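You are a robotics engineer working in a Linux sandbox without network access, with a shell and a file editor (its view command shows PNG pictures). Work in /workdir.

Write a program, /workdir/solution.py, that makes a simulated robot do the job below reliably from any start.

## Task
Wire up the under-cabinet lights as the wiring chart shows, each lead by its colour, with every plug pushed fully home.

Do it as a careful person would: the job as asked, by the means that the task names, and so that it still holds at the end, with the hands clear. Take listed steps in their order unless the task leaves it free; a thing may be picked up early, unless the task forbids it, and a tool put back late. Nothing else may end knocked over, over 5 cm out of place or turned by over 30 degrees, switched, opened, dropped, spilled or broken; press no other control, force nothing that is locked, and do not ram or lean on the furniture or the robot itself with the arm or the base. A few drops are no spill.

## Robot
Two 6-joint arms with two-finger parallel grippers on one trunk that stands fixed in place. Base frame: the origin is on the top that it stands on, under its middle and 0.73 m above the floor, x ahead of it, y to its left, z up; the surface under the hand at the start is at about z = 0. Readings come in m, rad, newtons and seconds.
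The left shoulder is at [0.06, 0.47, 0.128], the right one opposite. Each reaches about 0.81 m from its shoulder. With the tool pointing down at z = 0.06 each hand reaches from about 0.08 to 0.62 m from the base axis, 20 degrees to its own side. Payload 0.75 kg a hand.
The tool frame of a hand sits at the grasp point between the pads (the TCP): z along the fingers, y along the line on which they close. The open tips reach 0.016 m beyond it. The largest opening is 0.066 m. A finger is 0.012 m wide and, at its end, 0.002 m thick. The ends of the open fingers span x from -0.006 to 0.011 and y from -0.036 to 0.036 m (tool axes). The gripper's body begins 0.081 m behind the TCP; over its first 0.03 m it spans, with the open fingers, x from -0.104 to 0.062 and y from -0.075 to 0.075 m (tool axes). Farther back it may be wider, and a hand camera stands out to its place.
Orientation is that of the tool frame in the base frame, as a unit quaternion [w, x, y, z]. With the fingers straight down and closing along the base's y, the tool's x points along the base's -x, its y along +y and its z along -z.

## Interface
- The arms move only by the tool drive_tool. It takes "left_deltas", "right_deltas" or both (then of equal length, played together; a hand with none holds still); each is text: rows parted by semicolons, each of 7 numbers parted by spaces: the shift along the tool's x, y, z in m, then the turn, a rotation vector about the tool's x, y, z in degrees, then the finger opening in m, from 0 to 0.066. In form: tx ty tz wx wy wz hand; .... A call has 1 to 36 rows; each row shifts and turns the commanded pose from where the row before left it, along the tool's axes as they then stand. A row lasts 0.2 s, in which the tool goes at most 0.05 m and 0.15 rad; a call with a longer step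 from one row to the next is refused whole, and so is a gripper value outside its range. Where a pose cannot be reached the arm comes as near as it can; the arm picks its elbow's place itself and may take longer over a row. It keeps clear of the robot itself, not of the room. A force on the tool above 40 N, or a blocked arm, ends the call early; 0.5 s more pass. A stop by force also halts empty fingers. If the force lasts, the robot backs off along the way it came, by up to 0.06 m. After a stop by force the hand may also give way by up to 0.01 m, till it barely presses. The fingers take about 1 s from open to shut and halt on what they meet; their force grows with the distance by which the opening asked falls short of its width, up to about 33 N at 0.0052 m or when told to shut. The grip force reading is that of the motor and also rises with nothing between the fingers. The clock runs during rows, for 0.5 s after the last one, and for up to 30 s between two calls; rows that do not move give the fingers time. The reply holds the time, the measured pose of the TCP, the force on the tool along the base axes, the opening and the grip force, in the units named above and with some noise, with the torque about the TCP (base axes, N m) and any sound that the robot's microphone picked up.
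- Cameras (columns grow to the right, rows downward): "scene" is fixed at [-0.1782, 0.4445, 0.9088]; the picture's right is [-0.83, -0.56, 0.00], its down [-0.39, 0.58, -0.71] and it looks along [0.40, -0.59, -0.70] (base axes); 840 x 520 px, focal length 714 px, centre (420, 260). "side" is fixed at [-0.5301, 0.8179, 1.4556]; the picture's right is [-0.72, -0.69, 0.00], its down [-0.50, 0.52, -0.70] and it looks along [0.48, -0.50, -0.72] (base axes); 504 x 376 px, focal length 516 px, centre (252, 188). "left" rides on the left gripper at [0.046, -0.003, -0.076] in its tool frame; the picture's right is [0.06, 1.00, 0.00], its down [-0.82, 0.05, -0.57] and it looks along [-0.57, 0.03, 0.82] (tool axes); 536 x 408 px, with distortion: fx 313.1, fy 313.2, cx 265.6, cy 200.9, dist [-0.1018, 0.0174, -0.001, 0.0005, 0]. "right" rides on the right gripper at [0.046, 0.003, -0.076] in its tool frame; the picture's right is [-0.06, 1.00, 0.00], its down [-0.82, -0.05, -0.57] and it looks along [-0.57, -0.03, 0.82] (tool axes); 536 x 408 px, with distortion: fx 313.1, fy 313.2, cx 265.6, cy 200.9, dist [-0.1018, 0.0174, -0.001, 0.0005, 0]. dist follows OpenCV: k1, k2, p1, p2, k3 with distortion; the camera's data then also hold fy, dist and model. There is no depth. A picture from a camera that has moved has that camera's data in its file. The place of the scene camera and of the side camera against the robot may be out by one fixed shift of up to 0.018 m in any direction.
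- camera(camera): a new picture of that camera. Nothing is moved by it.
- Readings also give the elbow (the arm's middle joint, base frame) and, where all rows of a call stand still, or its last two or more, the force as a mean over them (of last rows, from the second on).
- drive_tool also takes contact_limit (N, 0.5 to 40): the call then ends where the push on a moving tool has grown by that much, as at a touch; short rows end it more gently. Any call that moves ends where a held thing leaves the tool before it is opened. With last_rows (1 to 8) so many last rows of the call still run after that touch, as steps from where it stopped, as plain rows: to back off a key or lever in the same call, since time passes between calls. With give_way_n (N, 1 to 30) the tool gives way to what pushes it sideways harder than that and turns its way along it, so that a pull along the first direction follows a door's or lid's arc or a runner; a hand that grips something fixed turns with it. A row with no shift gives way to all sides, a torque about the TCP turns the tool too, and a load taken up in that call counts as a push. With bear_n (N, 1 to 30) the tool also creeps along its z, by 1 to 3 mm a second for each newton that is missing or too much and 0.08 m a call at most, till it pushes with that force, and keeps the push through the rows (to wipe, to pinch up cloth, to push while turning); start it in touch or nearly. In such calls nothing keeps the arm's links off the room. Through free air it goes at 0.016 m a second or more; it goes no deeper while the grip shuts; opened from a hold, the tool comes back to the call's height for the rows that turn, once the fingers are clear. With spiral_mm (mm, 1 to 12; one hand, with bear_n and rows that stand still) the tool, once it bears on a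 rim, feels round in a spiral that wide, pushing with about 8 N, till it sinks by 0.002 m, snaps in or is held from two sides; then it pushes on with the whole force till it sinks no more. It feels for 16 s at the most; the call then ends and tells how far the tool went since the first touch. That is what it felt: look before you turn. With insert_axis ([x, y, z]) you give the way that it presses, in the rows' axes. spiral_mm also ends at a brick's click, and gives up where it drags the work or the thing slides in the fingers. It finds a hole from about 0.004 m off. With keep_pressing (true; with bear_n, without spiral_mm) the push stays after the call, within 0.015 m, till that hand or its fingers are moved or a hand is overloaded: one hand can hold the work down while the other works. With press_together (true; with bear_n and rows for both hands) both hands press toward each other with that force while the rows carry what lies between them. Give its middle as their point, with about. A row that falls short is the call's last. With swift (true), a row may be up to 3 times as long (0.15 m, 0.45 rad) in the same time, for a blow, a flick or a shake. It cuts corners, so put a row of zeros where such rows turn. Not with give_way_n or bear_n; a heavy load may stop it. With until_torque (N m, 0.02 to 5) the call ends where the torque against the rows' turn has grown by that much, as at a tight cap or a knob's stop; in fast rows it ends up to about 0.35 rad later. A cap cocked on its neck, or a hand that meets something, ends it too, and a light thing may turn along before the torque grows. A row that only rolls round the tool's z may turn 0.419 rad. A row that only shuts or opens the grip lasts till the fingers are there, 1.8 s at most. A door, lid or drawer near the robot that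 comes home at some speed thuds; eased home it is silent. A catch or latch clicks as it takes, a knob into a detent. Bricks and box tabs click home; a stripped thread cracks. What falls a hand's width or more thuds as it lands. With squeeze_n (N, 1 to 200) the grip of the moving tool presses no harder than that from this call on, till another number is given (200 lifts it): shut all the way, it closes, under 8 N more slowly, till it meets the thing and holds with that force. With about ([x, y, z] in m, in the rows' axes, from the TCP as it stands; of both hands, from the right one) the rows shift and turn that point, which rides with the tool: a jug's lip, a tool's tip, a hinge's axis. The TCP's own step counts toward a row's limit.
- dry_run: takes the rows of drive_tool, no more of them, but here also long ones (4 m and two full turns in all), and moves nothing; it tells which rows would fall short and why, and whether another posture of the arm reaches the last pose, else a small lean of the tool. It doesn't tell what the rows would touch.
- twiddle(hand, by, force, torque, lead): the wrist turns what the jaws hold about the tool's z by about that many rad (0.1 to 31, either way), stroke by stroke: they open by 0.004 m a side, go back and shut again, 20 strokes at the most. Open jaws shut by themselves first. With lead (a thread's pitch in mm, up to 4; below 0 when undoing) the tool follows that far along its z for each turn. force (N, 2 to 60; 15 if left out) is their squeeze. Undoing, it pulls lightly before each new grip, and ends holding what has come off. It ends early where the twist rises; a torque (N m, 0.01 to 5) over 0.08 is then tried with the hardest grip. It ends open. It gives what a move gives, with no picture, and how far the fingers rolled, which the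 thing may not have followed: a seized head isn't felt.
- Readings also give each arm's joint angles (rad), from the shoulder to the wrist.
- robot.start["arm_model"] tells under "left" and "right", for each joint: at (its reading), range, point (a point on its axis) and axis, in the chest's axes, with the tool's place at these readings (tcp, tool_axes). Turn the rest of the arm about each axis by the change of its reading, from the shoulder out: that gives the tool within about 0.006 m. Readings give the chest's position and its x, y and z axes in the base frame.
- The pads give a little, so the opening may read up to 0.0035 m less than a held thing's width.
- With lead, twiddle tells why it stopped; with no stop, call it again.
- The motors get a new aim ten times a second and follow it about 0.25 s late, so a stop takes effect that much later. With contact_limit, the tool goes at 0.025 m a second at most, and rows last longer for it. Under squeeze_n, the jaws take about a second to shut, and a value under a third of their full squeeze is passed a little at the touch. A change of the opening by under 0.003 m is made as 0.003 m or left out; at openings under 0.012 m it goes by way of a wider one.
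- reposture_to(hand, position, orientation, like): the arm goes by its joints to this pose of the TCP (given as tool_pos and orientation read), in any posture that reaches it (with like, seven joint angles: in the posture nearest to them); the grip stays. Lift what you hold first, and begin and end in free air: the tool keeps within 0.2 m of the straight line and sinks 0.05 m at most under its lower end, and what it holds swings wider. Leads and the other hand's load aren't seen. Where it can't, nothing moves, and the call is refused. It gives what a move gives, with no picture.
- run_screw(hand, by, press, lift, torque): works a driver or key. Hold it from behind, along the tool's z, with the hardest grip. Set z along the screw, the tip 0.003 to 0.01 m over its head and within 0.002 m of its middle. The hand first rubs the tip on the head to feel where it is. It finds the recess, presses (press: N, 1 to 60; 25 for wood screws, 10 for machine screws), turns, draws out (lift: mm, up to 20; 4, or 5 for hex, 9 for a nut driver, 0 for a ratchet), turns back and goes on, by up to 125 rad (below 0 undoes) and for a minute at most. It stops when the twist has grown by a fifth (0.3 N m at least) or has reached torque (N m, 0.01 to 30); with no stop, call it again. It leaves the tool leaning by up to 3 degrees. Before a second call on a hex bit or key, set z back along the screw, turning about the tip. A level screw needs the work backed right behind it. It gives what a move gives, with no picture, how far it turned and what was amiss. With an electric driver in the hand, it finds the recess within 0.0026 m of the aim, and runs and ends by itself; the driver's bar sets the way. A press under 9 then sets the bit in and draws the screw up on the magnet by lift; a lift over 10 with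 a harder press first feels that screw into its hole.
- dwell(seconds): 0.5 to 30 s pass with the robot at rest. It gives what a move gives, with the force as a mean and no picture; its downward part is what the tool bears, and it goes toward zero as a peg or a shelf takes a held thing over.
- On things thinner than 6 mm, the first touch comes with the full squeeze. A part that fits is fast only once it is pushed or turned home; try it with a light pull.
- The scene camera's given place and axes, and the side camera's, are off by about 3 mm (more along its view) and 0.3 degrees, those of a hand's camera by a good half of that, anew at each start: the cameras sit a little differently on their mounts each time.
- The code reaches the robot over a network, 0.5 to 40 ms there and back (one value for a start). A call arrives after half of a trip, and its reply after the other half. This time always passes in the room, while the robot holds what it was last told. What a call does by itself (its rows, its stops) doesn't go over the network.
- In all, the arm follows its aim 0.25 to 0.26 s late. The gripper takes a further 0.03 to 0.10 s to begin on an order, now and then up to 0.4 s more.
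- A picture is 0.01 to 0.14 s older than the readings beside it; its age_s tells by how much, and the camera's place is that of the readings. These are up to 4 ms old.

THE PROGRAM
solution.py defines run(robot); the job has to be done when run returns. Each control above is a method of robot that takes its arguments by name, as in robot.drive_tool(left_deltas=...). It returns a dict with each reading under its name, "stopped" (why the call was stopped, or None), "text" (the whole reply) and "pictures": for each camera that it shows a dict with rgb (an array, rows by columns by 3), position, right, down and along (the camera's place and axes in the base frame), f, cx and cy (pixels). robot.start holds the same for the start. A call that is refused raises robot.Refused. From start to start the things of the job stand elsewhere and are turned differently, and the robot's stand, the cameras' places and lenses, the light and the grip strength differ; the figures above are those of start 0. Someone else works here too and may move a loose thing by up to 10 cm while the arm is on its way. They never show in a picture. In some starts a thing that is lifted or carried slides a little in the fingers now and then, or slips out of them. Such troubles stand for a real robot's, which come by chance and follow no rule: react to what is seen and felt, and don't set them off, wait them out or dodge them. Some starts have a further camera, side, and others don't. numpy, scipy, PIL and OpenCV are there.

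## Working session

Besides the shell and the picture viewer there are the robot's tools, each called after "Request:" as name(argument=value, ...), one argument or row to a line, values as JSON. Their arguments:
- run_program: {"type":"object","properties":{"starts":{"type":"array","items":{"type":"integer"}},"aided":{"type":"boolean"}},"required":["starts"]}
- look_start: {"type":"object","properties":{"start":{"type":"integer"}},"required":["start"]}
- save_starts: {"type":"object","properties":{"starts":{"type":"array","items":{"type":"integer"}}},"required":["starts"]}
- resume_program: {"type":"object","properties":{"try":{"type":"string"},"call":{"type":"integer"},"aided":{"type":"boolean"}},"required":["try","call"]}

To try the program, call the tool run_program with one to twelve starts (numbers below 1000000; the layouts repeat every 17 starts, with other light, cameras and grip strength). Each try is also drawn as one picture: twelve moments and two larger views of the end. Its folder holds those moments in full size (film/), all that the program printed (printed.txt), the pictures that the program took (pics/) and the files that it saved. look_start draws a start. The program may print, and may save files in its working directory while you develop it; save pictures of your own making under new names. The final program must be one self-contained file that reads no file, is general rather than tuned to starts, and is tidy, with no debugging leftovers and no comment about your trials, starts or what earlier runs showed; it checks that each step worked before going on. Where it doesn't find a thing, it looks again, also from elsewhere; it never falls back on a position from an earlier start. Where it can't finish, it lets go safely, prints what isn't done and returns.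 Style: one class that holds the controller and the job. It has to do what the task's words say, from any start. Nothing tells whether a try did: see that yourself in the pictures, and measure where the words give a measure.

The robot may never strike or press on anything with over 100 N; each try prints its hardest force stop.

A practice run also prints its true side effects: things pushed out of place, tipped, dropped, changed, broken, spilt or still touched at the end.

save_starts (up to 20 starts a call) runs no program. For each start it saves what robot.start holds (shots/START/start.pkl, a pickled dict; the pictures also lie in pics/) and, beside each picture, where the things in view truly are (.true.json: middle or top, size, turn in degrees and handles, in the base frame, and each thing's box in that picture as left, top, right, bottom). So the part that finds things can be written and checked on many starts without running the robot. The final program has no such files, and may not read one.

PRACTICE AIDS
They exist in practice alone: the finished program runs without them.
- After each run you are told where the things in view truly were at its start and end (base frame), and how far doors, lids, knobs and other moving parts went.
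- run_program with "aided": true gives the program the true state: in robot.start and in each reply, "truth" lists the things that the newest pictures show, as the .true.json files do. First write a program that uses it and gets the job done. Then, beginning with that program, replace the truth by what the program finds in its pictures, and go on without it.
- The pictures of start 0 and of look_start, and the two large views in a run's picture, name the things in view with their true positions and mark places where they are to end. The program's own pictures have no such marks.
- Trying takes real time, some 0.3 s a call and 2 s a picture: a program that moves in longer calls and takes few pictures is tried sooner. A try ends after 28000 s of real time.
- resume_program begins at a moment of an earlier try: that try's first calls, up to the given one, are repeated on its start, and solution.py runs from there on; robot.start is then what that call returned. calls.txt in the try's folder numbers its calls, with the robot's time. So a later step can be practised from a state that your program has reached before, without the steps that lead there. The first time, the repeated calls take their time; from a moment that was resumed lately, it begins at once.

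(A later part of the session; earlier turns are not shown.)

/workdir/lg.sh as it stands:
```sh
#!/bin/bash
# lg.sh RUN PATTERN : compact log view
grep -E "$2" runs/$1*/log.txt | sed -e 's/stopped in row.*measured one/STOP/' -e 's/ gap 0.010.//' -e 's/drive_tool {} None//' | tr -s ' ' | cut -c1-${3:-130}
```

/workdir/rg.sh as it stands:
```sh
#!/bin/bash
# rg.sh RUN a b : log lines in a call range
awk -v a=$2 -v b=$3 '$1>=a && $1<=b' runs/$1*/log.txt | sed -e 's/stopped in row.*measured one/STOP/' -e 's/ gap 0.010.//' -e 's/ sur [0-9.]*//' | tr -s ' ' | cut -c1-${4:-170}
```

Request:
run_program(
  starts=[1,5,6],
  aided=true,
)

```text
start 1: the program ran to its end; ended at 1350 s after 1001 calls; force stops 0; side effects: none; picture: runs/009_start1/film.png
truly, at the start (base frame, m): black lead middle [0.25, -0.155, 0.003]; black plug middle [0.298, -0.09, 0.006], turned -55.0 degrees; black plug middle [0.328, -0.133, 0.006], turned -55.0 degrees; white lead middle [0.301, 0.067, 0.003]; white plug middle [0.381, 0.06, 0.006], turned -114.0 degrees; white plug middle [0.36, 0.012, 0.006], turned -114.0 degrees; red lead middle [0.285, -0.456, 0.002]; red plug middle [0.389, -0.412, 0.006], turned -80.0 degrees; red plug middle [0.398, -0.463, 0.006], turned -80.0 degrees; blue lead middle [0.309, -0.111, 0.005]; blue plug middle [0.418, -0.083, 0.006], turned -93.0 degrees; blue plug middle [0.415, -0.135, 0.006], turned -93.0 degrees; yellow lead middle [0.215, -0.306, 0.002]; yellow plug middle [0.326, -0.325, 0.006], turned -113.0 degrees; yellow plug middle [0.305, -0.373, 0.006], turned -113.0 degrees; hot water header middle [0.409, 0.527, 0.026], turned -90.0 degrees
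truly, at the end (base frame, m): black lead middle [0.377, -0.024, 0.019]; black plug middle [0.44, 0.044, 0.026], turned -87.0 degrees; black plug middle [0.441, -0.031, 0.026], turned -88.0 degrees; white lead middle [0.379, -0.052, 0.009]; white plug middle [0.432, 0.049, 0.006], turned -40.0 degrees; white plug middle [0.441, -0.132, 0.026], turned -90.0 degrees; red lead middle [0.353, -0.295, 0.009]; red plug middle [0.441, -0.172, 0.026], turned -89.0 degrees; red plug middle [0.441, -0.417, 0.026], turned -91.0 degrees; blue lead middle [0.335, -0.27, 0.015]; blue plug middle [0.441, -0.212, 0.026], turned -90.0 degrees; blue plug middle [0.441, -0.325, 0.026], turned -90.0 degrees; yellow lead middle [0.367, -0.395, 0.018]; yellow plug middle [0.441, -0.509, 0.027], turned -91.0 degrees; yellow plug middle [0.441, -0.252, 0.026], turned -89.0 degrees; hot water header middle [0.409, 0.527, 0.026], turned -90.0 degrees
Trying again: the white lead has caught on something
Trying again: no loose plug is in view
Trying again: no loose plug is in view
Trying again: no loose plug is in view
Trying again: no loose plug is in view
Trying again: no loose plug is in view
Trying again: no loose plug is in view
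Trying again: no loose plug is in view
Trying again: no loose plug is in view
Trying again: no loose plug is in view
Trying again: no loose plug is in view
Trying again: no loose plug is in view
Trying again: no loose plug is in view

start 5: the program ran to its end; ended at 894 s after 684 calls; force stops 1, the hardest at 47 N; side effects: none; picture: runs/009_start5/film.png
truly, at the start (base frame, m): black lead middle [0.274, -0.059, 0.003]; black plug middle [0.349, -0.088, 0.006], turned -130.0 degrees; black plug middle [0.316, -0.128, 0.006], turned -130.0 degrees; white lead middle [0.303, 0.092, 0.003]; white plug middle [0.381, 0.115, 0.006], turned -92.0 degrees; white plug middle [0.379, 0.063, 0.006], turned -92.0 degrees; red lead middle [0.278, -0.453, 0.002]; red plug middle [0.386, -0.42, 0.006], turned -86.0 degrees; red plug middle [0.389, -0.472, 0.006], turned -86.0 degrees; blue lead middle [0.269, -0.163, 0.002]; blue plug middle [0.379, -0.186, 0.006], turned -115.0 degrees; blue plug middle [0.357, -0.233, 0.006], turned -115.0 degrees; yellow lead middle [0.301, -0.321, 0.002]; yellow plug middle [0.406, -0.279, 0.006], turned -81.0 degrees; yellow plug middle [0.413, -0.33, 0.006], turned -81.0 degrees; hot water header middle [0.409, 0.527, 0.026], turned -90.0 degrees
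truly, at the end (base frame, m): black lead middle [0.373, -0.018, 0.028]; black plug middle [0.44, 0.044, 0.026], turned -88.0 degrees; black plug middle [0.441, -0.03, 0.026], turned -89.0 degrees; white lead middle [0.365, -0.099, 0.018]; white plug middle [0.44, -0.07, 0.026], turned -90.0 degrees; white plug middle [0.441, -0.132, 0.026], turned -90.0 degrees; red lead middle [0.351, -0.294, 0.012]; red plug middle [0.441, -0.172, 0.026], turned -89.0 degrees; red plug middle [0.441, -0.417, 0.026], turned -91.0 degrees; blue lead middle [0.334, -0.272, 0.012]; blue plug middle [0.441, -0.212, 0.026], turned -90.0 degrees; blue plug middle [0.441, -0.325, 0.026], turned -90.0 degrees; yellow lead middle [0.354, -0.378, 0.015]; yellow plug middle [0.441, -0.253, 0.026], turned -88.0 degrees; yellow plug middle [0.441, -0.508, 0.026], turned -92.0 degrees; blue handled valve middle [0.314, 0.3, 0.03], turned -102.0 degrees
Trying again: the white lead has caught on something

start 6: the program ran to its end; ended at 749 s after 564 calls; force stops 1, the hardest at 41 N; side effects: none; picture: runs/009_start6/film.png
truly, at the start (base frame, m): black lead middle [0.312, -0.049, 0.003]; black plug middle [0.392, -0.035, 0.006], turned -98.0 degrees; black plug middle [0.384, -0.086, 0.006], turned -98.0 degrees; white lead middle [0.299, 0.047, 0.003]; white plug middle [0.364, 0.095, 0.006], turned -73.0 degrees; white plug middle [0.38, 0.045, 0.006], turned -73.0 degrees; red lead middle [0.218, -0.34, 0.003]; red plug middle [0.328, -0.37, 0.006], turned -117.0 degrees; red plug middle [0.3, -0.415, 0.006], turned -117.0 degrees; blue lead middle [0.273, -0.12, 0.002]; blue plug middle [0.384, -0.136, 0.006], turned -112.0 degrees; blue plug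 middle [0.365, -0.185, 0.006], turned -112.0 degrees; yellow lead middle [0.21, -0.263, 0.003]; yellow plug middle [0.317, -0.225, 0.006], turned -82.0 degrees; yellow plug middle [0.321, -0.276, 0.006], turned -84.0 degrees; copper hammer arrester middle [0.465, 0.349, 0.05], turned -90.0 degrees
truly, at the end (base frame, m): black lead middle [0.366, 0.058, 0.015]; black plug middle [0.441, 0.095, 0.026], turned -90.0 degrees; black plug middle [0.441, 0.02, 0.025], turned -90.0 degrees; white lead middle [0.365, -0.051, 0.018]; white plug middle [0.44, -0.02, 0.026], turned -90.0 degrees; white plug middle [0.441, -0.082, 0.026], turned -90.0 degrees; red lead middle [0.351, -0.245, 0.013]; red plug middle [0.441, -0.123, 0.026], turned -88.0 degrees; red plug middle [0.441, -0.367, 0.026], turned -91.0 degrees; blue lead middle [0.334, -0.22, 0.012]; blue plug middle [0.441, -0.162, 0.026], turned -90.0 degrees; blue plug middle [0.44, -0.275, 0.026], turned -90.0 degrees; yellow lead middle [0.355, -0.33, 0.013]; yellow plug middle [0.44, -0.202, 0.026], turned -89.0 degrees; yellow plug middle [0.441, -0.459, 0.027], turned -90.0 degrees; blue handled valve middle [0.314, 0.35, 0.03], turned -102.0 degrees
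```

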